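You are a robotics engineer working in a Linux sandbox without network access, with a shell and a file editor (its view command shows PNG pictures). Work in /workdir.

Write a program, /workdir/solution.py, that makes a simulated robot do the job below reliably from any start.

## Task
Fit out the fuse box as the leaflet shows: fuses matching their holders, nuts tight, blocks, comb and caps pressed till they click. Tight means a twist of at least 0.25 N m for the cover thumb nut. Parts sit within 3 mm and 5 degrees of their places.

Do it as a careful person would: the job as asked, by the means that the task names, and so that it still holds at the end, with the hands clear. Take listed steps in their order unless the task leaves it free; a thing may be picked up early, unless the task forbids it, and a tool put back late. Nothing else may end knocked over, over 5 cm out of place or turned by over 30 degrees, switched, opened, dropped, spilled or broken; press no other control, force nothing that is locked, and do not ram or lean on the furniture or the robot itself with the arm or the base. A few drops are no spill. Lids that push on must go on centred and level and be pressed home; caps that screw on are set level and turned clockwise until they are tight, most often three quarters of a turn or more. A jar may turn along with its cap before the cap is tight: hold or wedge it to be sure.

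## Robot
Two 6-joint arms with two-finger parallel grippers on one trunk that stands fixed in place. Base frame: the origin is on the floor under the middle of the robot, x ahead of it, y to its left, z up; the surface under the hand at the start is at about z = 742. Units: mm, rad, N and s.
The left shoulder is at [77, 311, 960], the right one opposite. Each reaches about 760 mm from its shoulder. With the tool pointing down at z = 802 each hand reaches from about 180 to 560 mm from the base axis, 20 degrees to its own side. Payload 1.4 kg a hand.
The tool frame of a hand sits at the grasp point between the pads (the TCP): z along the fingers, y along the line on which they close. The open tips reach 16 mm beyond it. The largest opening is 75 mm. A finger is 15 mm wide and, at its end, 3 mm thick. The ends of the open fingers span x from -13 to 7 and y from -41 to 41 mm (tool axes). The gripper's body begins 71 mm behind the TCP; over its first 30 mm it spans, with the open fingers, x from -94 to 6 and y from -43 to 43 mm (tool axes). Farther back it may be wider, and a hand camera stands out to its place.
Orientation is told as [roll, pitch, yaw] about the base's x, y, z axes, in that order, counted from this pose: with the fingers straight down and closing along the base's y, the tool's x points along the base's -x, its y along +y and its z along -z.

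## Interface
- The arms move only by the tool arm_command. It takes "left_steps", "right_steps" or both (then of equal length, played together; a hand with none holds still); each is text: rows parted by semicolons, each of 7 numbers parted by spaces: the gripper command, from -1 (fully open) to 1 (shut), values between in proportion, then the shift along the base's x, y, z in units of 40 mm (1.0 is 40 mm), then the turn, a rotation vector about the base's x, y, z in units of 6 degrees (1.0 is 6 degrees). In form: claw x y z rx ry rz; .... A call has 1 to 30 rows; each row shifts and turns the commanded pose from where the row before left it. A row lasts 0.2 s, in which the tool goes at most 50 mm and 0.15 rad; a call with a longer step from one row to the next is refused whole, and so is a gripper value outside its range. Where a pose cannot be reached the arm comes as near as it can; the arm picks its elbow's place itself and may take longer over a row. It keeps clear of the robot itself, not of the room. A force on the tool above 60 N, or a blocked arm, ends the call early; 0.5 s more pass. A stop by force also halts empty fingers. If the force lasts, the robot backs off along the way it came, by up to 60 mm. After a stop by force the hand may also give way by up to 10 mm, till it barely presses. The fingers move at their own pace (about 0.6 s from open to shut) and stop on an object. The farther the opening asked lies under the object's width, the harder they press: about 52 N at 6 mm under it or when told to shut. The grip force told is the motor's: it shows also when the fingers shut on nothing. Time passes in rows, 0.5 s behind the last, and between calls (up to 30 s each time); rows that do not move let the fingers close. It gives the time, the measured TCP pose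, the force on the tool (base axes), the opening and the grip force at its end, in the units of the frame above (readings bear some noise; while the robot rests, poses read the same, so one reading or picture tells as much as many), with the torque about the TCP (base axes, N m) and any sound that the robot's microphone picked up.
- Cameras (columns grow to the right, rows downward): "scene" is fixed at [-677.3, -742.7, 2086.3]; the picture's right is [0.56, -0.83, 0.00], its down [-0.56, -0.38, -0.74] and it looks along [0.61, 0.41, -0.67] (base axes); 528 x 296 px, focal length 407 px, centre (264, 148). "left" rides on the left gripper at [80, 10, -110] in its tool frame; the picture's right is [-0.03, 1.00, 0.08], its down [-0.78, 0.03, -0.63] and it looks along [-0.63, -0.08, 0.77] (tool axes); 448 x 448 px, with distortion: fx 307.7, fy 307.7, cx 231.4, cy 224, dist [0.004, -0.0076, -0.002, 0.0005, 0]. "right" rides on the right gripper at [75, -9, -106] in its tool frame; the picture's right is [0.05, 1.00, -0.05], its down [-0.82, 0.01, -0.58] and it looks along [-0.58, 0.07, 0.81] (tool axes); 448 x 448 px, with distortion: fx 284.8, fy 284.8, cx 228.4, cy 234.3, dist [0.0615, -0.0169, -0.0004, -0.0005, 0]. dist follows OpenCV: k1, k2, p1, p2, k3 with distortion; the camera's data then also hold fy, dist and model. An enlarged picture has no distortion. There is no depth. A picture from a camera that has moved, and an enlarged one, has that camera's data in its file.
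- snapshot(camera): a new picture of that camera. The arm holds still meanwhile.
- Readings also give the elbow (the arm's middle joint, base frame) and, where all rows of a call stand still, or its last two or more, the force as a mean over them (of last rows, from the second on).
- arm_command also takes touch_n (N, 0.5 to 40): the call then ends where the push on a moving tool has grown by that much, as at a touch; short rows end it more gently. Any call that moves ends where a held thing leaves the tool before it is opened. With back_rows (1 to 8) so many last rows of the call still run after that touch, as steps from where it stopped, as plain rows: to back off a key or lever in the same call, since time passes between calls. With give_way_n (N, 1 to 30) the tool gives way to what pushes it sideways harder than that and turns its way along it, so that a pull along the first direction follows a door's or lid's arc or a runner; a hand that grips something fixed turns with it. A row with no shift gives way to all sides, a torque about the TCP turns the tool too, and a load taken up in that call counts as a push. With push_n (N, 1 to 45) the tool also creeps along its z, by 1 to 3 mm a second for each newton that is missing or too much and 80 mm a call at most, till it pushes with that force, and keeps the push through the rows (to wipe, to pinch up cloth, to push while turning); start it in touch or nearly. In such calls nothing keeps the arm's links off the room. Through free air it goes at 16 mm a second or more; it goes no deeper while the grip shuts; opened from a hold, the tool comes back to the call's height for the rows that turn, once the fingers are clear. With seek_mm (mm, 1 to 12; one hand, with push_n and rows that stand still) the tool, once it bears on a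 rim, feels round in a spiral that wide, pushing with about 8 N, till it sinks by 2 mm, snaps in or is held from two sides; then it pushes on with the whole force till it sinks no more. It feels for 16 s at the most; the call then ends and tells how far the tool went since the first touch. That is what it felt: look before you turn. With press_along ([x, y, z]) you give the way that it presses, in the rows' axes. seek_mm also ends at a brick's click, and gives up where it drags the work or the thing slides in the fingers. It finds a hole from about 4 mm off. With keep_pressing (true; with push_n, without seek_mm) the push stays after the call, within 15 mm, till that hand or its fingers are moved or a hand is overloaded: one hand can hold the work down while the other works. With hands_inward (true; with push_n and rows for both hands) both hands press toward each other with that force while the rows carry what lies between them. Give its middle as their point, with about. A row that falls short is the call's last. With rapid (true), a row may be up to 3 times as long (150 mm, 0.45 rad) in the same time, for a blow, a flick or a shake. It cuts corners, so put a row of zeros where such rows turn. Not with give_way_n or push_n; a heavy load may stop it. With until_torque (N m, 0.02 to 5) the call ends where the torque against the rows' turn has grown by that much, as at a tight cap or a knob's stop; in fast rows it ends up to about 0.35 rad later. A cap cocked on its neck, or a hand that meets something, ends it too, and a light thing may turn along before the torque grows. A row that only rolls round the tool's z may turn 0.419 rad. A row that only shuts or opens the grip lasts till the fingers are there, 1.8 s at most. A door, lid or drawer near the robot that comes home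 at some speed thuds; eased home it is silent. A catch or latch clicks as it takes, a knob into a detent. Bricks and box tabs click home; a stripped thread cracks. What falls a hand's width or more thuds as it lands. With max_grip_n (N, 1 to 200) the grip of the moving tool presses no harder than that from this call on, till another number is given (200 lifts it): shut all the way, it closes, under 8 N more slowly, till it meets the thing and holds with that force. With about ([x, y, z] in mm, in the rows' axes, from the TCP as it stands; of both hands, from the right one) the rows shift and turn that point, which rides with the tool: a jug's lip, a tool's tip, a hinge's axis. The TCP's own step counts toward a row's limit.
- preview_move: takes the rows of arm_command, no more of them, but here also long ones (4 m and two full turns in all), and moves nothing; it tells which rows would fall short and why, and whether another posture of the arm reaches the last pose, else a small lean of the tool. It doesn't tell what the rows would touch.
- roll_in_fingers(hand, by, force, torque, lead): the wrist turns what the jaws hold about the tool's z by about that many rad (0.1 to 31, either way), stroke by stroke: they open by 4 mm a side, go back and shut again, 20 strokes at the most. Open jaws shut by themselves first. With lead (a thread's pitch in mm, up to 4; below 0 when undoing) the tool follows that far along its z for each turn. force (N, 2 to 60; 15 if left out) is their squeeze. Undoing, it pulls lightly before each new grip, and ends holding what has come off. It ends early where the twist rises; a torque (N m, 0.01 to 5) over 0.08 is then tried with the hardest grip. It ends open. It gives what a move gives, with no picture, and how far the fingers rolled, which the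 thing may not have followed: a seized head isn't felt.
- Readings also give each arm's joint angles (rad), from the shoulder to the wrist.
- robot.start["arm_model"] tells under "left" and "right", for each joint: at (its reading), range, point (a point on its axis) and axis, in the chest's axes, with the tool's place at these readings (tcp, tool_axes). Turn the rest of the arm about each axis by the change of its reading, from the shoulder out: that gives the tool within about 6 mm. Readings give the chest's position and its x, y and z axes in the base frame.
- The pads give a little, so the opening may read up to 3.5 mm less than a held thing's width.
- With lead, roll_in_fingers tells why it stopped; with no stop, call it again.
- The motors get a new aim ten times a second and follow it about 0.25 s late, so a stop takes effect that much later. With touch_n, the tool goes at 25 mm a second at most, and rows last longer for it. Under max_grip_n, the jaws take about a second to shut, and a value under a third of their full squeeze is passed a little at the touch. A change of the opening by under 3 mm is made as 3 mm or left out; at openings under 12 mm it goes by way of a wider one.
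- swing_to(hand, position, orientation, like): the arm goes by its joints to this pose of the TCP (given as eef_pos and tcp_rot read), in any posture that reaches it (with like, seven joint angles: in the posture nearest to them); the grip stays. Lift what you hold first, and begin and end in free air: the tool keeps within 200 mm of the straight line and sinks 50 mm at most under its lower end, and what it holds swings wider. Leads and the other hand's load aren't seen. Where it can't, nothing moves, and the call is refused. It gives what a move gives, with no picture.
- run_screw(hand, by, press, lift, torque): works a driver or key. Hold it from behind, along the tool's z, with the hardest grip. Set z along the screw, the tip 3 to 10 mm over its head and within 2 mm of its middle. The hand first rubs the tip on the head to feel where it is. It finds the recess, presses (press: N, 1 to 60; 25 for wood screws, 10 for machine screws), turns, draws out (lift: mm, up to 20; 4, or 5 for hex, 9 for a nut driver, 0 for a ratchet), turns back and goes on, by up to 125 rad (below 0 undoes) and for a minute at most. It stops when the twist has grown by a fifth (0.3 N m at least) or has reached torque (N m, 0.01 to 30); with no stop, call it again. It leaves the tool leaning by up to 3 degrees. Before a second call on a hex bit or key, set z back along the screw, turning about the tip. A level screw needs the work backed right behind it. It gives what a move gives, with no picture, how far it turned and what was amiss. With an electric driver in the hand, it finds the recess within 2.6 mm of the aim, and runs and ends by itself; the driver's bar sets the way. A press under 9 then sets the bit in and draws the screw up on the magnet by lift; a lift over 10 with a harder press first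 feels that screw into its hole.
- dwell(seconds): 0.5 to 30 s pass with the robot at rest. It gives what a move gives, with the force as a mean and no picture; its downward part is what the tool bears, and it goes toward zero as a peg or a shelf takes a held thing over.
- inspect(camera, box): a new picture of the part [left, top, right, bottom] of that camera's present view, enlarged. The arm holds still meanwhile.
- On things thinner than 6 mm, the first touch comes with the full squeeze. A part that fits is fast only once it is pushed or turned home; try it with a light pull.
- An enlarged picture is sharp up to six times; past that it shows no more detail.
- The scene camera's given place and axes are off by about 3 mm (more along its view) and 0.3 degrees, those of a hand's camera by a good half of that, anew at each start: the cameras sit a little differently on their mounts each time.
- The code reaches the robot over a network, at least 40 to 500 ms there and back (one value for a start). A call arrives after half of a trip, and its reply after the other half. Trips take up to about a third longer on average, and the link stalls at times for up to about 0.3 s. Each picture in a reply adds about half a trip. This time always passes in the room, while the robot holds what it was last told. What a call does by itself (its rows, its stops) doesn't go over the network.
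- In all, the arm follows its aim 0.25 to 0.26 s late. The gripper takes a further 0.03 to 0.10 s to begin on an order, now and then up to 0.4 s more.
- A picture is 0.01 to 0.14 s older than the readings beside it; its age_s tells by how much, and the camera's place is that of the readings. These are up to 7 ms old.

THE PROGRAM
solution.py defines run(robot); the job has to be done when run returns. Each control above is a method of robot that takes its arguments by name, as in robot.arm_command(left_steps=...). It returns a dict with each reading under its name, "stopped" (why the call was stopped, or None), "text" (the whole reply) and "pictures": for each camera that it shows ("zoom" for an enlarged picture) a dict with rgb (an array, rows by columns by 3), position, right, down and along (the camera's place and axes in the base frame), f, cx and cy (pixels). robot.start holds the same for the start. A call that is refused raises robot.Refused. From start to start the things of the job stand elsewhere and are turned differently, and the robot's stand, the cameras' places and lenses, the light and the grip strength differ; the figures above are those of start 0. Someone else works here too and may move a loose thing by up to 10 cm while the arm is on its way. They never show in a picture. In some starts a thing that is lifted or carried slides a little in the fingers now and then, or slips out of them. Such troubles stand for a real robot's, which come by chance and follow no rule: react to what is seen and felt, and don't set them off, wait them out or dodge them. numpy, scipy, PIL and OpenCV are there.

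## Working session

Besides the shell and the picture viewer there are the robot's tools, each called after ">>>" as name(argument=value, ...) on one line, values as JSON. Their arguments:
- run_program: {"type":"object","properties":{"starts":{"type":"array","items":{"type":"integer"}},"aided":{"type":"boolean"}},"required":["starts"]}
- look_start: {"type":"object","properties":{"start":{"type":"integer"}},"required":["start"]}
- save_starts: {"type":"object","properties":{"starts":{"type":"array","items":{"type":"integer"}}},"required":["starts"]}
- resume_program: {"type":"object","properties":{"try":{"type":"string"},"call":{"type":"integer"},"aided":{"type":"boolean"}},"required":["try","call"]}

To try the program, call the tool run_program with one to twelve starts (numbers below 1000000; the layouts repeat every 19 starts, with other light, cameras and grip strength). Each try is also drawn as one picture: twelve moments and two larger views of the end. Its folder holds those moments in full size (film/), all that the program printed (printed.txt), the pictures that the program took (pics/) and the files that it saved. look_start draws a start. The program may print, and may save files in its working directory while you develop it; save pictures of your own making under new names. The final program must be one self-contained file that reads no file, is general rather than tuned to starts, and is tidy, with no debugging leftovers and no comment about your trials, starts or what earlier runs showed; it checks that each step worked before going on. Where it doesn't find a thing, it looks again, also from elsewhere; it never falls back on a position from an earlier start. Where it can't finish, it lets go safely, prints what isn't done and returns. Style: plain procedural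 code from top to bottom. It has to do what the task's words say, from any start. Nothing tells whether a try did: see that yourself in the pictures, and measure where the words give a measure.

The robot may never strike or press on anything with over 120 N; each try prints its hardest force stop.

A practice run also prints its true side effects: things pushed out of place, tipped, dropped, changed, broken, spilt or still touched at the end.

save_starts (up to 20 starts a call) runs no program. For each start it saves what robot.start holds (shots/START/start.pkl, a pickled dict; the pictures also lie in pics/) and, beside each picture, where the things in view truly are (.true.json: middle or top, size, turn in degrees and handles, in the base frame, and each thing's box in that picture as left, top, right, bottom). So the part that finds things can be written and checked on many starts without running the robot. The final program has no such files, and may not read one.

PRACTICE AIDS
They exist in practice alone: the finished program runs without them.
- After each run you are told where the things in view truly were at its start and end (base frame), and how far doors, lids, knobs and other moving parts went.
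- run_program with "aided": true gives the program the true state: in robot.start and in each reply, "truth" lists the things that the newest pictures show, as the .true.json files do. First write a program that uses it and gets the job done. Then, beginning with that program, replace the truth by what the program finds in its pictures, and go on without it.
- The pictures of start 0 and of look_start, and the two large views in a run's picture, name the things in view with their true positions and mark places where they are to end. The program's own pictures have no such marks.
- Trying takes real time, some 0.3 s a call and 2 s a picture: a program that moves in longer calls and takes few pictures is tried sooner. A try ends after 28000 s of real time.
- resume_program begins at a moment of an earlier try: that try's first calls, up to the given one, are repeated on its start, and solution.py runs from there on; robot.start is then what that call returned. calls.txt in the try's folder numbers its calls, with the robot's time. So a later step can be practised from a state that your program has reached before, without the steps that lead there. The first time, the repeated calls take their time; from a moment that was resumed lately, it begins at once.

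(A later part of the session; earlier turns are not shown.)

```bash
cd /workdir; cat src/i_plan.py src/j_hands.py
```

```text
# ---------------------------------------------------------------------------
# Planning: which hand takes a part, by which grip, and where it is put down or handed over on the way
# ---------------------------------------------------------------------------
BLOCK_Z = 24.5
HANDY_PLACES, REGRIP_PLACES = ((360, 380), (360, -380), (500, 480), (500, -480)), ((330, 0), (380, 300), (380, -300))
# How far a part goes straight down onto its seat, and how far the hand may lean there (degrees)
STRAIGHT = {"isolator": 21, "holder": 21, "comb": 12, "cover": 21, "nut": 18, "fuse": 28, "cap": 18}
MOST_LEAN = {"isolator": 32, "holder": 32, "comb": 42, "cover": 52, "nut": 42, "fuse": 52, "cap": 42}


def seat_of(world, thing, place):
    """The pose in the box's frame of a part in this slot (from the isolator's, which is 0) or on this side."""
    x = SLOT_EDGES[place:place + 2].mean() if thing.kind != "nut" else STUD_X * place
    return shift(world.size * np.array({
        "comb": (4.1, TERMINAL_Y, BLOCK_Z + SHOULDER_Z - 8.6), "cover": (0, 0, RIM_Z), "nut": (x, 0, RIM_Z + COVER_Z),
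        "fuse": (x, 0, BLOCK_Z + SHOULDER_Z), "cap": (x, 0, BLOCK_Z + NOSE_Z)}.get(thing.kind, (x, 0, BLOCK_Z))))


def grip_table(rows):
    return Record(T=np.reshape([row[0] for row in rows], (-1, 4, 4)), width=np.array([row[1] for row in rows]),
                  cost=np.array([row[2] for row in rows]))


def pinch_poses(point, axis):
    """The tool's poses all round that close along this axis with the pads on this point."""
    z = rot(axis, np.arange(0, 360, 5) * DEG) @ np.roll(axis, 1)
    return np.concatenate([pose(np.stack([np.cross(y, z), y + 0 * z, z], -1), point - PAD_Z * z) for y in (axis, -axis)])


def low_poses(point, axis, up):
    """Pinches of a thin thing that touches the table at this point: however they lean, the fingers end just over the table."""
    T = pinch_poses(point, axis)
    T = T[T[:, :3, 2] @ up < -0.7]
    return shift(np.outer(1.8 - ((apply(T, gripper_balls(0)[0]) - point) @ up).min(1), up)) @ T


def bar_grips(size):
    """Grips on the bar of a comb that lies on its side, with one finger midway between two pins."""
    grips = []
    for x, up in itertools.product((np.mean(COMB_PINS[:2]), np.mean(COMB_PINS[3:])), (EY, -EY)):
        for T in low_poses(size * ((x, 0, 11.55) - 5 * up), EZ, up):
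            T = shift(spaced(-8 * EX, 8 * EX, 0.5)) @ T
            across, _, along = apply(inverse(T), size * np.outer(COMB_PINS, EX)).T
            room = np.max([along - 16, across - 7, 0.62 * (finger_back(along) - across)], 0).min(0) - 2 * size
            if room.max() > 1.5:
                grips.append((T[room.argmax()], 5.9 * size, 1 + 12 / room.max() ** 2))
    return grips


def top_grips(size):
    """Grips on the very top of a fuse that stands at the edge of the reach, where the camera all but meets the table."""
    turns = list(itertools.product((0, 5, 10), range(-64, -56), range(-20, 21, 5)))
    pads = pose(Rotation.from_euler("ZYZ", turns, degrees=True).as_matrix() @ TOOL_DOWN, 36.5 * size * EZ)
    return [(T @ shift(-PAD_Z * EZ), 10 * size, 3 + roll ** 2 / 20) for T, (_, _, roll) in zip(pads, turns)]


@functools.lru_cache(None)
def grips_of(kind, size):
    """The ways to hold a kind of thing: the tool's pose in the thing's frame, the width held, and a cost.
    Only those that cost less than 1 serve for seating it."""
    half = 17.8 if kind == "isolator" else 10.8
    pinches = {
        "cover": [((x, -45.85, 40), EY, 14.9, abs(x) / 50) for x in (0, -25, 25)]
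                 + [((x, 0, 27), EX, 39.2, 12) for x in (-82.4, 82.4)] + [((0, 42.45, 27), EY, 39.2, 6)],
        "comb": [((0, y, 21.5), EX, 24, abs(y) / 3) for y in (0, -3.5, 3.5)] + [((0, 0, 22.5), EY, 9.6, 0)],
        "fuse": [((x, 0, 33), EY, 10, abs(x) / 7) for x in (0, -3.5, 3.5)],
        "cap": [((0, 0, 14), EY, 18.8, 0)] + [((x, 0, z), EY, 18.8, 1) for x in (-2, 2) for z in (7, 16)],
        "nut": [((0, 0, z), EY, 24.6, cost) for z, cost in ((11, 0), (13.5, 1), (2.5, 1))],
    }.get(kind, [((x, 0, 44), EY, 44, abs(x) / 20) for x in (0, -4, 4)]
          + [((0, y, z), EX, 2 * half, 1) for y, z in ((0, 40), (-30, 18), (30, 18))]
          + [((0, y, 14.9), EZ, SHOULDER_Z, 1) for y in (-35, 35)])
    grips = [(T, size * width, cost) for point, axis, width, cost in pinches for T in pinch_poses(size * np.array(point), axis)]
    if kind == "fuse":
        grips += [(T, 10 * size, 1) for T in low_poses(size * np.array([5, 0, 31]), EY, -EX)] + top_grips(size)
    return grip_table(grips + (bar_grips(size) if kind == "comb" else []))


def alike_poses(thing, T):
    """Groups of poses that a round thing's symmetry makes the same as T; those in a group differ only in heading."""
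    if thing.kind not in ROUND:
        return [T[None]]
    end_over_end = shift(2 * middle_of(solids_of(thing)) * EZ) @ spin(EY, math.pi)
    if abs(T[2, 2]) > 0.5:
        return [T @ spin(EZ, np.arange(0, 360, 15) * DEG)]
    return [T[None], (T @ end_over_end)[None]][:1 + (thing.kind == "fuse")]


def slanted_grips(thing):
    """Grips with one finger lower than the other, which need a wider opening. They take a thing that is propped up
    or lies too far off for other grips, but serve only to bring it to a better place."""
    grips, found = grips_of(thing.kind, thing.size), []
    if np.abs(thing.T[2, :3]).max() < math.cos(7 * DEG):
        widths = grips.width + 5 * np.round(8 * np.abs((thing.T @ grips.T)[:, 2, 1]))
        return Record(T=grips.T, width=np.minimum(widths, FULL_OPENING - 7), cost=grips.cost + 5)
    levels = corners_at(thing, thing.T)[:, 2]
    for T, width in zip(thing.T @ grips.T, grips.width):
        for slant in np.array([-35, -25, -15, 15, 25, 35]) * DEG if T[2, 2] < -0.55 else ():
            slanted = T @ shift(14 * EZ) @ spin(EX, slant) @ shift(-14 * EZ)
            across = round(width + 0.5 * np.ptp(levels) * abs(slant))
            lower, upper = np.sort(apply(slanted, gripper_balls(across + 7)[0][:12])[:, 2].reshape(2, -1).min(1))
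            if 1.3 + (across + 7 + width) / 2 * abs(slanted[2, 1]) < 0.65 * np.ptp(levels):
                slanted[2, 3] += max(levels.min() + 1.3 - lower, levels.max() - np.clip(0.45 * np.ptp(levels), 9, 17) - upper)
                found.append((inverse(thing.T) @ slanted, across, 3 + 8 * abs(slant)))
    return grip_table(found)


def grip_costs(world, thing, poses, grips, maps, straight=12, spare=7):
    """What each grip of each arm costs (endless if it can't be had) at poses that differ only in heading and place."""
    costs = np.full((len(poses), 2, len(grips.T)), np.inf)
    alone = height_maps(world.table_z, [] if any(arm.held for arm in world.arms) else [(solids_of(thing), poses[0])])
    lean = np.arccos(-(poses[0] @ grips.T)[:, 2, 2].clip(-1, 1))
    for (k, arm), width in itertools.product(enumerate(world.arms), np.unique(grips.width[lean < 70 * DEG])):
        which = np.flatnonzero((lean < 70 * DEG) & (grips.width == width))
        tips, body = (apply(poses[0] @ grips.T[which], balls) for balls in hand_balls(arm, width + 7))
        which = which[(headroom(alone[TIGHT], tips) > 0) & (headroom(alone[HAND_BALL], body) > 0)]
        rows, columns = np.nonzero(arm_joints(arm.hand, poses[:, None] @ grips.T[which])[1] > -0.1)
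        if len(rows):
            q, room = joints_for(arm, poses[rows] @ grips.T[which[columns]])
            room = np.minimum(room, arm_joints(arm.hand, shift(straight * EZ) @ arm_chain(arm.hand, q)[0])[1])
            cost = strain(room) + 30 * np.maximum(STRETCHED - q[:, 2], 0) ** 2
            cramped = (clearance(arm, q, width + 12, maps, EASY) < 1) & (cost < np.inf)
            if cramped.any():
                cost[cramped] += np.where(clearance(arm, q[cramped], width + spare, maps) < 0, np.inf, 0.5)
            pads = apply(poses[rows] @ grips.T[which[columns]], gripper_balls(round(width - 3))[0])
            cost += headroom(maps[EASY], pads) < -0.5
            costs[rows, k, which[columns]] = np.where(headroom(maps[TIGHT], pads) < -0.5, np.inf, cost)
    return costs + 0.8 * lean ** 2 + 0.3 * grips.cost


def seat_costs(world, thing, seat):
    """The poses on a seat, and the costs of the grips there."""
    poses, grips = alike_poses(thing, world.box.T @ seat)[0], grips_of(thing.kind, thing.size)
    costs = grip_costs(world, thing, poses, grips, surroundings(world, thing), STRAIGHT[thing.kind] + 5, 3)
    lean = np.arccos(-grips.T[:, 2, 2].clip(-1, 1)) / (MOST_LEAN[thing.kind] * DEG)
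    return poses, costs + np.where((lean < 1) & (grips.cost < 1), 1.5 * lean ** 2, np.inf)


def free_spots(world, thing, maps, wishes):
    """For each wished place, a spot on the table near it that has room for the thing and the fingers."""
    room = 10 * ndimage.distance_transform_edt(maps[HAND_BALL][::10, ::10] < 10 * (world.table_z + HAND_BALL + 2))
    room -= length(np.ptp(corners_of(solids_of(thing))[:, :2], axis=0)) / 2
    places = MAP_CORNER + 10 * np.stack(np.indices(room.shape)[::-1], -1)
    scores = [np.where(room > 0, np.minimum(room, 45), -1e4) - 0.2 * length(places - wish) for wish in wishes]
    return [(*places.reshape(-1, 2)[score.argmax()], world.table_z) for score in scores]


def rests_of(world, thing, may_turn=True):
    """How the thing can be put down: as it lies or, with a sure grip, nearer to upright.
    Caps and nuts are too low for a full quarter turn, so they are let go a little tilted."""
    solids, tilts = solids_of(thing), (-10, 10) if thing.kind in ("cap", "nut") else (0,)
    rests = [shift(-np.append(centre_of(thing)[:2], world.table_z)) @ laid_flat(world, thing, thing.T)]
    for rest in resting_poses(thing.kind, solids) if may_turn else ():
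        if rest[2, 2] > rests[0][2, 2] + 0.5:
            rests += [set_on_level(solids, spin(EY, tilt * DEG) @ rest) for tilt in tilts]
    return rests


def stations(world, thing, rests, grips, maps, wishes):
    """Poses in which the thing can be put down near these places, and the costs of the grips there."""
    places = shift(free_spots(world, thing, maps, wishes))[:, None] @ spin(EZ, np.arange(0, 360, 20) * DEG)
    groups = [places.reshape(-1, 4, 4) @ rest for rest in rests]
    poses, costs = np.concatenate(groups), np.concatenate([grip_costs(world, thing, g, grips, maps, 25) for g in groups])
    return poses, costs + 0.02 * np.maximum(poses[:, 0, 3, None, None] - 420, 0)


def handovers(world, grips, to_go):
    """For each grip of each arm: the cost onward if the other hand takes the thing over, in what pose and by which grip."""
    turns = np.array(list(itertools.product(range(0, 360, 20), (-35, 0, 35), range(-90, 91, 30)))) * DEG
    poses = pose(Rotation.from_euler("ZYX", turns).as_matrix(), (380, 0, world.table_z + 190))
    T = poses[:, None] @ grips.T
    efforts = [np.where((T[..., 2, 2] < -0.25) & (SIDE[hand] * apply(T, WRIST_IN_TOOL)[..., 1] > 70),
                        strain(arm_joints(hand, np.stack([T, T @ shift(-50 * EZ)]))[1].min(0) - 0.15), np.inf)
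               for hand in HANDS]
    costs, meetings = np.full(to_go.shape, np.inf), {}
    for k, (giver, taker) in enumerate((world.arms, world.arms[::-1])):
        for taken in np.argsort(to_go[1 - k])[:min(12, np.isfinite(to_go[1 - k]).sum())]:
            clouds = [cKDTree(apply(grips.T[taken], balls)) for balls in hand_balls(taker, grips.width[taken] + 14)]
            both = efforts[k] + efforts[1 - k][:, taken, None] + to_go[1 - k, taken] + 2
            for given in np.flatnonzero(both.min(0) < costs[k]):
                room = min(cloud.query(apply(grips.T[given], balls))[0].min() - radius - other_radius
                           for balls, radius in zip(hand_balls(giver, grips.width[given] + 10), (2, HAND_BALL))
                           for cloud, other_radius in zip(clouds, (2, HAND_BALL)))
                if room > 1 and both[:, given].min() + 6 / room < costs[k, given]:
                    costs[k, given] = both[:, given].min() + 6 / room
                    meetings[k, given] = poses[both[:, given].argmin()], taken
    return costs, meetings


def way_out(world, thing):
    """How far a part must come straight up from where it is, and how little wider than it the fingers may open."""
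    return (12, 7) if on_table(world, thing, thing.T) else (STRAIGHT[thing.kind] + 5, 4)


def pick_costs(world, thing, grips, also=()):
    """The poses that the thing may be taken to have, and the costs of the grips; those like earlier ones cost more."""
    maps, groups = surroundings(world, thing, also), alike_poses(thing, thing.T)
    costs = np.concatenate([grip_costs(world, thing, g, grips, maps, *way_out(world, thing)) for g in groups])
    for tried in thing.grips_tried:
        costs += 0.5 * ((grips.T[:, :3, :3] * tried[:3, :3]).sum((1, 2)) > 2.9)
    return np.concatenate(groups), costs


def best_leg(world, grips, starts, picks, to_go):
    """The start of the cheapest way: its pose, arm and grip."""
    start, k, grip = np.unravel_index((picks + to_go).argmin(), picks.shape)
    return Record(start=starts[start], arm=world.arms[k], index=(k, grip), grip=grips.T[grip], width=grips.width[grip],
                  cost=(picks + to_go).min(), end=None, taken=None)


def leg_to_seat(world, thing, seat):
    """The next leg of a part's way: to its seat, to the other hand, or to a place on the table to be gripped anew."""
    grips = grips_of(thing.kind, thing.size)
    (starts, picks), (seats, mounts) = pick_costs(world, thing, grips), seat_costs(world, thing, seat)
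    finish = mounts.min(0)
    leg = best_leg(world, grips, starts, picks, finish)
    if leg.cost > 2.5 + picks.min():
        places, puts = stations(world, thing, rests_of(world, thing), grips, surroundings(world, thing), REGRIP_PLACES)
        handed, meetings = handovers(world, grips, finish) if thing.kind == "comb" else (finish, {})
        to_go = np.minimum(finish, handed)
        for _ in range(4):
            by_table = puts + (puts + to_go).min((1, 2), keepdims=True) + 1.5
            to_go = np.minimum(to_go, by_table.min(0))
        leg = best_leg(world, grips, starts, picks, to_go)
        if to_go[leg.index] < min(finish[leg.index], handed[leg.index]):
            leg.end = places[by_table[(..., *leg.index)].argmin()]
        elif to_go[leg.index] < finish[leg.index]:
            meeting, taken = meetings[leg.index]
            leg.taken = Record(start=meeting, grip=grips.T[taken], width=grips.width[taken])
            leg.index = 1 - leg.index[0], taken
    leg.seat = inverse(world.box.T) @ seats[mounts[(..., *leg.index)].argmin()]
    return leg


def leg_aside(world, thing, grips):
    """A leg to a handy place on the table. There the thing should stand upright, or else lie with its top towards the robot."""
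    starts, picks = pick_costs(world, thing, grips)
    rests = rests_of(world, thing, grips is grips_of(thing.kind, thing.size))
    places, puts = stations(world, thing, rests, grips, surroundings(world, thing, world.reserved), HANDY_PLACES)
    away, _, upward = places[:, :3, 2].T[..., None, None]
    puts += (upward < 0.5) * (2 + (thing.kind in BLOCKS) * (1 + away + len(thing.grips_tried)))
    leg = best_leg(world, grips, starts, picks, puts.min(0))
    leg.end = places[puts[(..., *leg.index)].argmin()]
    return leg


# ---------------------------------------------------------------------------
# Picking up, putting down, handing over and dragging
# ---------------------------------------------------------------------------
IN_HAND_SPREAD = (2, 3, 2, 2, 1, 2)


def way_up(world, arm, T, straight):
    """Poses from T up till the hand is clear. Past the straight part it tips outward, which keeps it within reach."""
    heights = np.array([0, straight, *np.arange(straight + 15, 140, 15)])
    tipping = np.cross(unit((T[:3, 3] - arm_base(arm.hand)) * (1, 1, 0)), EZ)
    poses = pose(rot(tipping, np.maximum(heights - straight, 0) / 450) @ T[:3, :3], T[:3, 3] + np.outer(heights, EZ))
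    q, room = joints_for(arm, poses)
    free = clearance(arm, q, max(arm.gap, arm.opening), surroundings(world, arm.held), HAND_BALL, load=load_of(arm)) > 5
    last = np.append(free & (heights > 35), True).argmax()
    return poses[(np.arange(len(poses)) <= last) & ((room > 0.01) | (heights == 0))]


def come_over(world, arm, T, straight=12):
    """Bring the hand over the pose T. Returns the way down, which ends the straight part above it."""
    park(world, other_arm(world, arm))
    way = way_up(world, arm, T, straight)[::-1]
    if len(way) < 2:
        raise Trouble(f"that is out of the {arm.hand} arm's reach")
    travel(world, arm, joints_for(arm, way[0])[0])
    settle(world, arm, way[0], 2)
    return way[:-1]


def withdraw(world, arm, straight=12):
    way = way_up(world, arm, tool_pose(arm), straight)[1:]
    if len(way):
        steer(world, arm, way, 0.35)


def close_on(world, arm, thing, grip, width):
    set_opening(world, arm, 0, max_grip_n=25 if thing.kind == "fuse" else 200)
    log(thing, 'closed', arm.gap, width, difference(thing.T @ grip, tool_pose(arm)) / (DEG, DEG, DEG, 1, 1, 1))
    if not np.clip((0.7 - abs(tool_pose(arm)[2, 1])) * width, 2, max(width - 4.5, 2)) < arm.gap < width + 2.5:
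        thing.ends_known = False
        raise Trouble(f"the fingers closed to {arm.gap:.1f} mm, not on the {name_of(thing)}")
    return nudged(grip, difference(thing.T @ grip, tool_pose(arm)) * (0, 1, 0, 1, 0, 1))


def let_go(world, arm, spare):
    arm.held = None
    set_opening(world, arm, arm.gap + 2 + spare)


def check_grip(world, arm):
    """See how the held thing sits in the fingers; it may have tipped or swung between them."""
    thing, solids, others = arm.held, solids_of(arm.held), bodies_of(world, arm.held)
    look, pads = [close_up(world, arm, corners_at(thing, thing.T), 15)], tool_pose(arm) @ shift(PAD_Z * EZ)
    best = fit_widely(look, solids, thing.T, others, IN_HAND_SPREAD, (6, 3, 1.5, 1), pads)
    for angle, axis in itertools.product((12, -12, 22, -22, 32, -32), (EX, EY)):
        if best.support < 0.55:
            swung = pads @ spin(axis, angle * DEG) @ inverse(pads) @ thing.T
            fit = fit_edges(look, solids, swung, others, IN_HAND_SPREAD, (6, 3, 1.5, 1), pads)
            best = fit if fit.support > best.support + 0.1 else best
    log(thing, 'in hand', best.support, difference(arm.grasp, inverse(best.T) @ tool_pose(arm)) / (DEG, DEG, DEG, 1, 1, 1), draw=(look, solids, best.T))
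    if best.support > 0.5:
        arm.grasp, thing.T = inverse(best.T) @ tool_pose(arm), best.T


def reach_down(world, arm, T):
    """Bring the open fingers to a grip. If that is just over the table, a stretched arm finds the height by touch."""
    if arm.q[2] < STRETCHED and apply(T, gripper_balls(round(arm.gap))[0])[:, 2].min() < world.table_z + 5:
        settle(world, arm, shift(4 * EZ) @ T, 1.2, 4)
        steer(world, arm, [T], 0.1, 1.5)
    else:
        settle(world, arm, T, 0.8, 4)


def pick_up(world, thing, leg):
    """Take the thing from where it lies. Returns False if a last look shows that it lies otherwise than planned."""
    arm, maps, (straight, spare) = leg.arm, surroundings(world), way_out(world, thing)
    arm.opening = min(leg.width + 35, FULL_OPENING)
    thing.grips_tried.append(leg.grip)
    way = come_over(world, arm, leg.start @ leg.grip, straight)
    examine(world, arm, thing, leg.start)
    if thing.T is None or length(difference(leg.start, thing.T) * (60, 60, 60, 1, 1, 1)) > 8:
        return False
    q, way = joints_for(arm, thing.T @ leg.grip)[0], thing.T @ inverse(leg.start) @ way
    spare = max([spare] + [s for s in (12, 20) if clearance(arm, q, leg.width + s, maps, EASY) > 0])
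    set_opening(world, arm, leg.width + spare)
    steer(world, arm, way)
    settle(world, arm, way[-1], 1.2)
    if q[2] < STRETCHED + 0.3:
        look = [close_up(world, arm, corners_at(thing, thing.T), 15)]
        fit = fit_widely(look, solids_of(thing), thing.T, bodies_of(world, thing), (0.5, 0.5, 1, 4, 4, 3), (6, 3, 1.5, 1))
        log(thing, 'again', q[2], fit.support, centre_of(thing, fit.T) - centre_of(thing), draw=(look, solids_of(thing), fit.T))
        thing.T = fit.T if fit.support > 0.4 else thing.T
    reach_down(world, arm, thing.T @ leg.grip)
    arm.rest = rests_of(world, thing)[0]
    arm.grasp, arm.held = close_on(world, arm, thing, leg.grip, leg.width), thing
    withdraw(world, arm, straight)
    check_grip(world, arm)
    return True


def put_down(world, arm, place):
    thing = arm.held
    come_over(world, arm, place @ arm.grasp)
    check_grip(world, arm)
    T = place @ arm.grasp
    steer(world, arm, way_up(world, arm, T, 12)[:0:-1])
    settle(world, arm, shift(5 * EZ) @ T, 1.2)
    steer(world, arm, [shift(-2 * EZ) @ T], 0.1)
    let_go(world, arm, 10)
    thing.T = laid_flat(world, thing, thing.T)
    withdraw(world, arm)
    set_opening(world, arm, arm.gap + 25)
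    examine(world, arm, thing, thing.T)
    if thing.T is not None and thing.kind in BLOCKS and not thing.ends_known:
        confirm(world, thing, thing.T)


def put_aside(world, arm):
    """Put down what the hand holds, however it holds it: in a way that it can rest or, failing that, as it hangs.
    It is let go as low over the table as the fingers allow."""
    thing, k, maps = arm.held, HANDS.index(arm.hand), surroundings(world, arm.held, world.reserved)
    solids, grip = solids_of(thing), grip_table([(arm.grasp, arm.gap, 0)])
    resting = [arm.rest, *resting_poses(thing.kind, solids)]
    for rise in (0, 6, 14):
        places, puts = stations(world, thing, shift(rise * EZ) @ resting, grip, maps, HANDY_PLACES)
        if puts[:, k].min() < np.inf:
            return put_down(world, arm, places[puts[:, k].argmin()])
    spot = np.array(free_spots(world, thing, maps, HANDY_PLACES)[k])
    outward = (spot - arm_base(arm.hand)) * (1, 1, 0)
    tool = pose(rot(np.cross(unit(outward), EZ), max(length(outward) - 400, 0) / 300) @ TOOL_DOWN, spot)
    lowest = apply(tool, [*load_of(arm), *gripper_balls(FULL_OPENING)[0]])[:, 2].min()
    put_down(world, arm, shift((world.table_z + 3 - lowest) * EZ) @ tool @ inverse(arm.grasp))


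def hand_over(world, giver, leg):
    thing, taker = giver.held, other_arm(world, giver)
    travel(world, giver, joints_for(giver, leg.start @ giver.grasp)[0])
    check_grip(world, giver)
    taker.opening = leg.width + 14
    travel(world, taker, joints_for(taker, thing.T @ leg.grip @ shift(-40 * EZ))[0])
    looks = [close_up(world, arm, apply(thing.T, corners_of(solids_of(thing)))) for arm in (taker, giver)]
    fit = fit_edges(looks, solids_of(thing), thing.T, [], [3] * 6, (6, 3, 2))
    log(thing, 'offered', fit.support, difference(thing.T, fit.T) / (DEG, DEG, DEG, 1, 1, 1), draw=(looks, solids_of(thing), fit.T))
    thing.T = fit_edges(looks[:1], solids_of(thing), fit.T, [], [0.7] * 6, (2, 1)).T
    offset = inverse(tool_pose(giver)) @ thing.T
    giver.grasp = inverse(offset)
    for back, tolerance in ((18, 1.2), (0, 0.7)):
        settle(world, taker, thing.T @ leg.grip @ shift(-back * EZ), tolerance)
    taker.grasp = close_on(world, taker, thing, leg.grip, leg.width)
    taker.held, taker.rest = thing, np.eye(4)
    let_go(world, giver, 8)
    steer(world, giver, tool_pose(giver) @ shift(np.outer((-15, -30, -45), EZ)))
    park(world, giver)
    check_grip(world, taker)


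def drag_start(world, thing, move, points, opening):
    """An arm and its pose to slide the thing from: the fingertips hook behind it, as near to one of the points as they can.
    Shut fingers push the box in the pose in which the wrist yields least."""
    step = 180 if opening else 15
    turns = np.array(list(itertools.product(range(0, 360, step), range(0, 71, 5), range(0, 360, step)))) * DEG
    frames = spin(EZ, math.atan2(move[1], move[0])) @ pose(Rotation.from_euler("ZYZ", turns).as_matrix() @ TOOL_DOWN)
    before, after, best = surroundings(world), surroundings(world, thing), (np.inf, None, None)
    alone = height_maps(0, [(solids_of(thing), thing.T)])[TIGHT]
    for point, arm in itertools.product(points, world.arms):
        T = shift(point) @ frames @ shift(-14 * EZ)
        T = T[arm_joints(arm.hand, T)[1] > -0.05]
        tips = apply(T, gripper_balls(opening)[0])
        rise = np.maximum(0.1 - headroom(before[TIGHT], tips), 0)
        hook = np.max([0.1 - headroom(alone, tips + far * unit(move)) for far in (4, 8, 12, 16)], 0) - rise
        if (hook > 3).any():
            T = shift(spaced(0 * move, move, 10)[:, None] + np.outer(rise[hook > 3], EZ)) @ T[hook > 3]
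            q, room = joints_for(arm, T)
            free = (clearance(arm, q[0], opening, before) > -1) & (clearance(arm, q, opening, after).min(0) > 0)
            costs = np.where(free, strain(room.min(0)) + 3 * T[0, :, 2, 2] + 0.3 * rise[hook > 3], np.inf)
            if thing is world.box and not opening:
                costs += 150 * length(spring_leads(arm, T[0])[1] @ unit(move))
            if costs.min() < best[0]:
                best = costs.min(), arm, T[0, costs.argmin()]
    return best[1:]


def drag(world, arm, start, move, opening, push, most):
    """Lead the fingertips along a move in steps, with a level force that grows for as long as they fall behind.
    It ends early if they ride up, before they can slip off under that force. Returns the part of the move that was made."""
    arm.opening, way, force, goal = opening, unit(move), -push * EZ, start
    steer(world, arm, come_over(world, arm, start))
    settle(world, arm, shift(4 * EZ) @ start, 1.2, 4)
    steer(world, arm, [start], 0.1, push)
    for _ in range(int(length(move) / 12 + 0.6 * most)):
        pads = apply(tool_pose(arm), PAD_Z * EZ)
        done, behind = pads - apply(start, PAD_Z * EZ), apply(goal, PAD_Z * EZ) - pads
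        force = force + 0.2 * behind * (1, 1, not push)
        forward = force @ way * way
        force = forward + np.clip(force - forward, (-1, -1, -4), 1)
        log(None, 'dragged', done, force, arm.force)
        goal = shift(min(done @ way + 12, length(move)) * way) @ start
        leads, turns = spring_leads(arm, goal)
        if done @ way > length(move) - 3 or done[2] > 8 or length(force) > most or length(turns @ force) > MOST_LEAD:
            break
        play(world, arm, [joints_for(arm, goal)[0] + arm.bias + leads @ force], 0.2)
    steer(world, arm, [shift(3 * EZ - 3 * way) @ tool_pose(arm)])
    withdraw(world, arm)
    return max(done @ way - 6, 0) * way
```

```bash
cd /workdir; cat src/b_shapes.py src/d_find.py; cat tools/dev_solution.py
```

```text
# ---------------------------------------------------------------------------
# Shapes: each kind of thing is a list of convex solids, in mm at size 1
# ---------------------------------------------------------------------------
PAINT = {
    "white": (225, 225, 220), "grey": (95, 100, 110), "black": (35, 35, 38), "steel": (170, 170, 175),
    "blue": (35, 75, 180), "red": (195, 35, 40), "green": (45, 140, 60), "yellow": (235, 195, 45),
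    "orange": (215, 85, 35), "copper": (215, 130, 75), "board": (185, 135, 100), "pine": (240, 205, 160),
    "table": (100, 85, 75), "paper": (220, 220, 220), "gloss": (75, 78, 85),
}


def solid(corners, paint, trust=1.0):
    """A convex solid: its planes, and its edges with the two planes that meet in each."""
    corners = np.asarray(corners, float)
    hull = ConvexHull(corners)
    first, plane_of = np.unique(hull.equations.round(4) + 0.0, axis=0, return_index=True, return_inverse=True)[1:]
    planes, edges = hull.equations[first], []
    for i, neighbours in enumerate(hull.neighbors):
        for j in neighbours:
            if plane_of[i] < plane_of[j]:
                ends = corners[np.intersect1d(hull.simplices[i], hull.simplices[j])]
                edges.append([ends[0], ends[1], planes[plane_of[i], :3], planes[plane_of[j], :3]])
    middle = (corners.min(0) + corners.max(0)) / 2
    return Record(corners=corners, planes=planes, edges=np.array(edges), paint=paint, trust=trust,
                  middle=middle, radius=np.linalg.norm(corners - middle, axis=1).max())


def cuboid(x, y, z, paint, trust=1.0, bevel=0.0):
    """A box. A range given as one number runs from its negative to it."""
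    spans = np.array([(-v, v) if np.isscalar(v) else sorted(v) for v in (x, y, z)], float)
    insets = [bevel * (1 - axis) for axis in np.eye(3)] if bevel else [np.zeros(3)]
    corners = [c for inset in insets for c in itertools.product(*(spans + np.outer(inset, (1, -1))))]
    return solid(corners, paint, trust)


def turned(x, y, profile, paint, trust=1.0, sides=15):
    """A solid of revolution about z through (x, y), from its (radius, height) pairs."""
    angles = np.arange(sides) * 2 * math.pi / sides
    swell = 1 + (math.pi / sides) ** 2 / 4
    return solid([(x + swell * r * math.cos(a), y + swell * r * math.sin(a), z) for r, z in profile for a in angles],
                 paint, trust)


def rod(x, y, radius, z, paint, trust=1.0, sides=11):
    return turned(x, y, [(radius, z[0]), (radius, z[1])], paint, trust, sides)


def mark(x, y, z, paint, trust=1.0):
    return cuboid(x, y, (z - 0.1, z + 0.05), paint, trust)


COLOURS = ("blue", "red", "green", "yellow")
BLOCKS, ROUND, LARGE = ("isolator", "holder"), ("fuse", "cap", "nut"), ("box", "cover", "rack")
CLICKING = ("isolator", "holder", "comb", "cap")
SHOULDER_Z, NOSE_Z, NOSE_Y, TERMINAL_Y = 29.8, 54.0, 22.0, 37.0
FLOOR_Z, RAIL_Z, RIM_Z, STUD_X, STUD_Z = 22.8, 30.0, 44.4, 85.0, 89.3
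COVER_Z = 30.75
SLOT_EDGES = np.array([-62.5, -26.1, -4.0, 18.1, 40.2, 62.3])
COMB_PINS = (-48.0, -19.2, 2.9, 24.9, 47.0)


def block_shape(half, paint, top):
    return [cuboid(half, 45, (5.8, SHOULDER_Z), "white"), cuboid(half, NOSE_Y, (SHOULDER_Z, top), paint),
            cuboid(half, (18.2, 45), (0, 5.8), "white", 0.3, 1.1), cuboid(half, (-18.2, -45), (0, 5.8), "white", 0.3, 1.1)]


def box_shape(strips):
    solids = [cuboid(125, 90, (0, 19.6), "board", 0.2, 1.5), cuboid(102, 62, (19.6, FLOOR_Z), "white", 0.5),
              cuboid(68, 17.4, (FLOOR_Z, RAIL_Z), "grey")]
    solids += [mark((x - 6, x + 6), 2.5, RAIL_Z, "black") for x in range(-50, 51, 20)]
    for s in (-1, 1):
        solids += [cuboid((99 * s, 102 * s), 62, (FLOOR_Z, RIM_Z), "white"),
                   cuboid(99, (59 * s, 62 * s), (FLOOR_Z, RIM_Z), "white"),
                   cuboid((62.6 * s, 68.7 * s), 17.1, (29, 41.8), "grey", 0.5, 1),
                   rod(STUD_X * s, 0, 6, (FLOOR_Z, 72), "white", 0.5), rod(STUD_X * s, 0, 2.4, (72, STUD_Z), "steel", 0.5)]
        solids += [mark((a + 0.8, b - 0.8), (47.7 * s, 56.4 * s), FLOOR_Z, paint)
                   for a, b, paint in zip(SLOT_EDGES, SLOT_EDGES[1:], strips)]
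    return solids


def cover_shape():
    plate = (COVER_Z - 3, COVER_Z)
    solids = [cuboid(36.8, (-53.3, -38.4), (COVER_Z - 1, 45.4), "grey", 0.5, 1), mark(35, (-51.9, -39.7), 45.4, "white", 0.5)]
    for s in (-1, 1):
        solids += [cuboid(102, (22.9 * s, 62 * s), plate, "white"), cuboid((62.85 * s, 102 * s), 22.9, plate, "white"),
                   cuboid((99 * s, 102 * s), 62, (0, plate[0]), "white", 0.5),
                   cuboid(99, (59 * s, 62 * s), (0, plate[0]), "white", 0.5),
                   mark((STUD_X * s - 3.25, STUD_X * s + 3.25), 3.25, COVER_Z, "black")]
    return solids


@functools.lru_cache(None)
def shape(kind, colour=None, size=1.0):
    """The solids of a kind of thing, with the origin in the middle of its underside."""
    if kind == "leaflet":
        return [solid([(x, y, z) for x, z in ((0, 0), (126, 270), (170, 0)) for y in (-215, 215)], "paper")]
    if size != 1:
        return [solid(s.corners * size, s.paint, s.trust) for s in shape(kind, colour)]
    if kind == "box":
        return box_shape(("grey",) + colour if colour else ())
    if kind == "cover":
        return cover_shape()
    if kind == "rack":
        return [cuboid(100, 45, (0, 20), "pine")]
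    if kind == "isolator":
        return block_shape(17.8, "grey", 53.5) + [cuboid(13, 4.2, (52.5, 63), "black", 0.1, 1)]
    if kind == "holder":
        return block_shape(10.8, colour, NOSE_Z) + [rod(0, 0, 5.65, (NOSE_Z - 0.1, NOSE_Z + 0.05), "black")]
    if kind == "comb":
        return ([cuboid(54.5, 5, (8.6, 14.5), "orange"), cuboid(12, 4.8, (13.5, 26), "orange", 1, 1)]
                + [turned(x, 0, [(1.2, 0), (2, 3), (2, 8.6)], "copper", 0.5, 7) for x in COMB_PINS])
    if kind == "fuse":
        return [rod(0, 0, 5, (0, 9), "table", 0), rod(0, 0, 4.8, (9, 29), colour, 1, 15),
                rod(0, 0, 5, (29, 37.2), "table", 0, 15), turned(0, 0, [(5, 37.2), (4.2, 38)], "steel")]
    if kind == "cap":
        return [turned(0, 0, [(9.4, 0), (9.4, 17.6), (8, 20), (1, 21)], "black")]
    return [turned(0, 0, [(11.7, 3.6), (12.1, 4), (12.1, 13.6), (11.7, 14)], "black", 0.7),
            rod(0, 0, 11.6, (6, 14.05), "gloss", 0.7, 15), rod(0, 0, 6.9, (0, 3.6), "black", 0.3),
            rod(0, 0, 2.8, (-0.05, 14.1), "black", 2)]


def corners_of(solids):
    return np.concatenate([s.corners for s in solids])


def middle_of(solids):
    corners = corners_of(solids)
    return (corners.min(0) + corners.max(0)) / 2


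def set_on_level(solids, T):
    """The pose T, shifted to touch a level top at height 0 with its middle over the origin."""
    return shift((*-apply(T, middle_of(solids))[:2], -apply(T, corners_of(solids))[:, 2].min())) @ T


def resting_poses(kind, solids):
    """The ways a thing can lie on a level top; upright comes first."""
    turns = {"holder": [(EY, 90), (EY, 180), (EX, 90)], "isolator": [(EY, 90), (EX, 90)], "fuse": [(EY, 90)],
             "cap": [(EY, 90), (EY, 180)], "nut": [(EY, 90), (EY, 180)], "comb": [(EX, 90), (EX, -90)]}.get(kind, [])
    return [set_on_level(solids, spin(axis, angle * DEG)) for axis, angle in [(EZ, 0)] * (kind != "comb") + turns]


@functools.lru_cache(None)
def gripper_shape(gap):
    """What the gripper hides from its own camera, with a margin."""
    solids = [cuboid((-94, 8), 65, (-100, -60), "black", 0)]
    for s in (-1, 1):
        cuts = [[(x, s * (gap / 2 + y), z) for x in (back, 9) for y in (-2, thick)]
                for z, back, thick in ((19, -8, 5), (-12, -37, 11), (-45, -80, 25), (-70, -92, 25))]
        solids += [solid(cuts[0] + cuts[1], "black", 0), solid(cuts[1] + cuts[2] + cuts[3], "black", 0)]
    return solids


# ---------------------------------------------------------------------------
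# Finding things by their colours
# ---------------------------------------------------------------------------
TINTS = ("table", "white", "grey", "black", "blue", "red", "green", "yellow", "orange", "wood", "hidden")
HIDDEN = TINTS.index("hidden")
SHOWS_AS = {
    "white": {"white": 1, "grey": 0.5}, "grey": {"grey": 1, "black": 0.7, "table": 0.4, "blue": 0},
    "black": {"black": 1, "grey": 0.5, "table": -0.3}, "steel": {"white": 1, "grey": 1, "black": 0.5, "table": 0},
    "blue": {"blue": 1}, "red": {"red": 1, "orange": 0.7}, "green": {"green": 1}, "yellow": {"yellow": 1, "wood": 0},
    "orange": {"orange": 1, "red": 0.7}, "board": {"wood": 1, "orange": 0.5, "yellow": 0.5, "table": 0},
    "gloss": {"black": 1, "grey": 1, "white": 0.3, "table": -0.2},
    "pine": {"wood": 1, "yellow": 0.3, "white": 0.2}, "paper": {**dict.fromkeys(TINTS, 0), "white": 1, "table": -1},
}


def outline_mask(view, bodies, margin=0):
    """The pixels that these bodies (posed in the camera's frame) cover."""
    mask = np.zeros(view.image.shape[:2], np.uint8)
    for solids, T in bodies:
        for s in solids:
            corners = apply(T, s.corners)
            if corners[:, 2].max() > 1:
                cv2.fillConvexPoly(mask, cv2.convexHull(project(view, corners).clip(-3e4, 3e4).astype(np.int32)), 1)
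    return cv2.dilate(mask, np.ones((2 * margin + 1,) * 2, np.uint8)) > 0


def tint_map(view):
    """The tint of each pixel, with a hidden border."""
    hue, saturation, value = cv2.split(cv2.cvtColor(view.image * view.arm.gains, cv2.COLOR_RGB2HSV))
    hidden = outline_mask(view, view.riders)
    table = np.percentile(np.append(value[~hidden & ((saturation > 0.12) | (value < 130))], 100), 30)
    small = cv2.resize(np.where(hidden, table, np.minimum(value, 1.5 * table)).astype(np.uint8), None, fx=0.25, fy=0.25)
    around = cv2.resize(cv2.medianBlur(small, 2 * int(view.f / 50) + 1), value.shape[::-1])
    hue = (hue + 30) % 360 - 30
    vivid = saturation * value / (value + 12)
    tests = {
        "hidden": hidden,
        "blue": (hue > 205) & (hue < 255) & (vivid > 0.36), "green": (hue > 85) & (hue < 170) & (vivid > 0.25),
        "red": (hue < 12) & (vivid > 0.47), "orange": (hue < 28) & (vivid > 0.62),
        "yellow": (hue > 36) & (hue < 70) & (vivid > 0.52),
        "wood": (hue > 8) & (hue < 65) & (vivid > 0.13) & (value > 1.5 * table),
        "black": value < 0.68 * around, "white": (vivid < 0.22) & (value > 1.55 * table),
        "grey": (vivid < 0.4 * min(np.median(vivid[~hidden]), 0.25)) | ((hue > 170) & (hue < 280)),
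    }
    tints = np.select(list(tests.values()), [TINTS.index(name) for name in tests]).astype(np.uint8)
    tints[[0, -1]] = tints[:, [0, -1]] = HIDDEN
    return tints


def probes_on(solids, T):
    """For nine ways of looking at a resting body: points on it and round it, and what each tint scores there."""
    names = [name for name in SHOWS_AS if any(s.paint == name for s in solids)]
    own = [max(SHOWS_AS[name], key=SHOWS_AS[name].get) for name in names if name != "black" or len(names) == 1]
    rules = [(SHOWS_AS[name], -1) for name in names] + [({tint: -1 for tint in own}, 1)]
    table = np.array([[rule.get(tint, other) for tint in TINTS[:HIDDEN]] + [0] for rule, other in rules], np.float32)
    cameras = np.array([rot(EZ, k * math.pi / 4) @ rot(EX, math.pi + 0.6 * (k > 0)) for k in range(9)])
    random, points, rows = np.random.default_rng(0), [], []
    for R in cameras:
        camera = pose(R, -450 * R[:, 2])
        seen = apply(inverse(camera) @ T, corners_of(solids))
        flat = seen[:, :2] / seen[:, 2:]
        step = math.sqrt(np.ptp(flat, axis=0).prod()) / 36
        grid = np.meshgrid(*(np.arange(a - 8 * step, b + 8 * step, step) for a, b in zip(flat.min(0), flat.max(0))), [1.0])
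        rays = np.concatenate(grid, -1)
        depth, _, paint, _ = cast(rays.reshape(-1, 3), [(solids, inverse(camera) @ T)])
        depth = depth.reshape(rays.shape[:2])
        away, nearest = ndimage.distance_transform_edt(np.isinf(depth), return_indices=True)
        groups = [(paint == PAINT[name]).all(1) for name in names] + [((away > 3) & (away < 8)).ravel()]
        chance = sum(group / math.sqrt(group.sum() + 5) for group in groups)
        picked = random.choice(len(chance), 130, replace=False, p=chance / chance.sum())
        points.append(apply(inverse(T) @ camera, (rays * depth[tuple(nearest)][..., None]).reshape(-1, 3)[picked]))
        rows.append(np.argmax(groups, 0)[picked])
    return Record(T=T, points=np.array(points, np.float32), rows=np.array(rows), table=table,
                  towards=-cameras[:, :, 2] @ T[:3, :3])


@functools.lru_cache(None)
def colour_probes(kind, colour, size, rest):
    solids = shape(kind, colour, size)
    return probes_on(solids, resting_poses(kind, solids)[rest])


def tints_at(view, points):
    """The tints at points that are given in the camera's frame."""
    at = (project(view, points) + 0.5).clip(0, len(view.tints) - 1).astype(int)
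    return view.tints[at[..., 1], at[..., 0]]


def clearness(view, points):
    """How much a view's word counts for at these points: more when it is near, enlarged and steep."""
    towards = view.camera[:3, 3] - points
    return view.f * towards[..., 2] / length(towards) ** 2


def colour_scores(view, probes, poses):
    """How well the view's tints agree with a thing at each of these poses (up to 1), and the share that shows."""
    T = inverse(view.camera) @ poses
    way = (inverse(T)[:, :3, 3] @ probes.towards.T).argmax(1)
    tints = tints_at(view, apply(T.astype(np.float32), probes.points[way]))
    return probes.table[probes.rows[way], tints].mean(1), (tints != HIDDEN).mean(1)


def tint_plan(views, tints, height, step):
    """A plan of the table at this height: the share of views that see these tints in each cell; and the cells' places."""
    grid = np.array([[step, 0, 170], [0, step, -780], [0, 0, height], [0, 0, 1]])
    ballots = np.stack([np.isin(TINTS, tints), np.array(TINTS) != "hidden"], 1).astype(np.uint8)
    votes = np.zeros((1560 // step, 780 // step, 2))
    for view in views:
        lens = np.array([[view.f, 0, view.centre[0]], [0, view.f, view.centre[1]], [0, 0, 1]])
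        votes += ballots[cv2.warpPerspective(view.tints, lens @ inverse(view.camera)[:3] @ grid, votes.shape[1::-1],
                                             flags=cv2.WARP_INVERSE_MAP | cv2.INTER_NEAREST, borderValue=HIDDEN)]
    return votes[..., 0] / np.maximum(votes[..., 1], 1), grid


def leaflet_search(views, table_z):
    """The leaflet leans back from a line on the table, with white behind that line and none before or beside it."""
    shares, grid = tint_plan(views, ("white", "grey"), table_z, 5)
    probes = np.array([(x, y, np.sign(x)) for x in (-30, -8, 8, 30) for y in range(-180, 181, 20)]
                      + [(x, y, -1) for x in (5, 10, 15) for y in (-260, -235, 235, 260)])
    places = np.array(list(itertools.product(range(620, 920, 8), range(-400, 401, 16), [table_z], range(-45, 46, 3))))
    poses = pose(rot(EZ, places[:, 3] * DEG), places[:, :3])
    cells = ((apply(poses, probes)[..., :2] - grid[:2, 2]) / 5 + 0.5).astype(int).clip(0, np.array(shares.shape[::-1]) - 1)
    scores = shares[cells[..., 1], cells[..., 0]] @ probes[:, 2]
    return poses[scores.argmax()]


def colour_search(views, thing, rest, table_z, count):
    """The likeliest few places for a thing that rests on the table in this way."""
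    probes = colour_probes(thing.kind, thing.colour, thing.size, rest)
    own = [tint for tint, score in SHOWS_AS.get(thing.colour, {}).items() if score > 0]
    tints, anchor, step, turns = {
        "box": (("grey", "black"), (0, 0, RAIL_Z), 12, 24), "cover": (("white",), (82, 0, COVER_Z), 18, 24),
        "rack": (("wood",), (0, 0, 20), 15, 24), "comb": (("orange", "red"), (0, 0, 17), 5, 48),
        "isolator": (("white",), (0, 0, 18), 9, 24), "holder": (own, (0, 0, 42), 7, 24),
        "fuse": (own, (0, 0, 19), 3, 24 if rest else 1),
    }.get(thing.kind, (("black", "grey"), (0, 0, 9), 4, 12 if rest else 1))
    anchor = apply(probes.T, np.array(anchor) * thing.size)
    shares, grid = tint_plan(views, tints, table_z + anchor[2], step)
    blobs, found = ndimage.label(shares > 0.3, np.ones((3, 3)))[0], []
    moves = np.array(list(itertools.product((0, -step, step), (0, -step, step), (0,), (0, -6 / turns, 6 / turns)[:turns])))

    def rated(places, witnesses):
        poses = pose(rot(EZ, places[:, 3]), places[:, :3]) @ shift(-anchor) @ probes.T
        score, share = np.mean([colour_scores(view, probes, poses) for view in witnesses], 0)
        return score / (0.7 * share + 0.3), poses

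    for rows, columns in ndimage.value_indices(blobs, ignore_value=0).values():
        spots = np.stack([columns, rows, np.ones(len(rows))], 1) @ grid[:3].T
        worth = [(clearness(view, spots) * (tints_at(view, apply(inverse(view.camera), spots)) != HIDDEN)).mean()
                 for view in views if len(spots) > 2]
        witnesses = [views[k] for k in np.argsort(worth)[::-1][:6] if worth[k] > 0.15]
        if not witnesses:
            continue
        places = np.array([(*spot, 2 * math.pi * k / turns) for spot in spots for k in range(turns)])
        scores = rated(places, witnesses[:3])[0]
        for _ in range(3):
            best = places[scores.argmax()]
            if scores.max() < 0.1:
                break
            scores[(length(places[:, :2] - best[:2]) < 4 * step) & (np.cos(places[:, 3] - best[3]) > 0.8)] = -1
            for fineness in (0.5, 0.5, 0.25, 0.12):
                fine, poses = rated(best + fineness * moves, witnesses)
                best = best + fineness * moves[fine.argmax()]
            found.append(Record(colour=fine.max(), T=poses[fine.argmax()], rest=rest, views=witnesses))
    return sorted((f for f in found if f.colour > 0.25), key=lambda f: -f.colour)[:count]
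import sys,os; sys.path[:0]=['/workdir/tools']
from sv import *
from dev import Rec
import lib,traceback
def run(robot):
    cv2.setNumThreads(1); LOG[0]=open('log.txt','w'); PICS[0]=0; robot=ROBOT[0]=Rec(robot); lib.print=lambda *a,**k:k and print(*a,**k)
    ck=open('/workdir/ck.txt').read().split(); script=ck[1:] and open('/workdir/tools/'+ck[1]).read()
    try:
        if robot.start['time']==0: lib.run(robot)
        else:
            w=upgrade(pickle.load(open('/workdir/runs/'+ck[0],'rb'))); w.robot=robot; robot.n=w.n; log(None,'resumed',*[(arm_joints(a.hand,read_pose(robot.start,a.hand))[0]-a.q)*1000 for a in w.arms])
            if script: exec(script,{**vars(lib),**globals(),'w':w})
            else: do_job(w); clear_hands(w)
    except BaseException as e:
        traceback.print_exc(file=LOG[0]); LOG[0].flush(); print(repr(e)[:80])
    print(robot.n,lib.NT[0])
```

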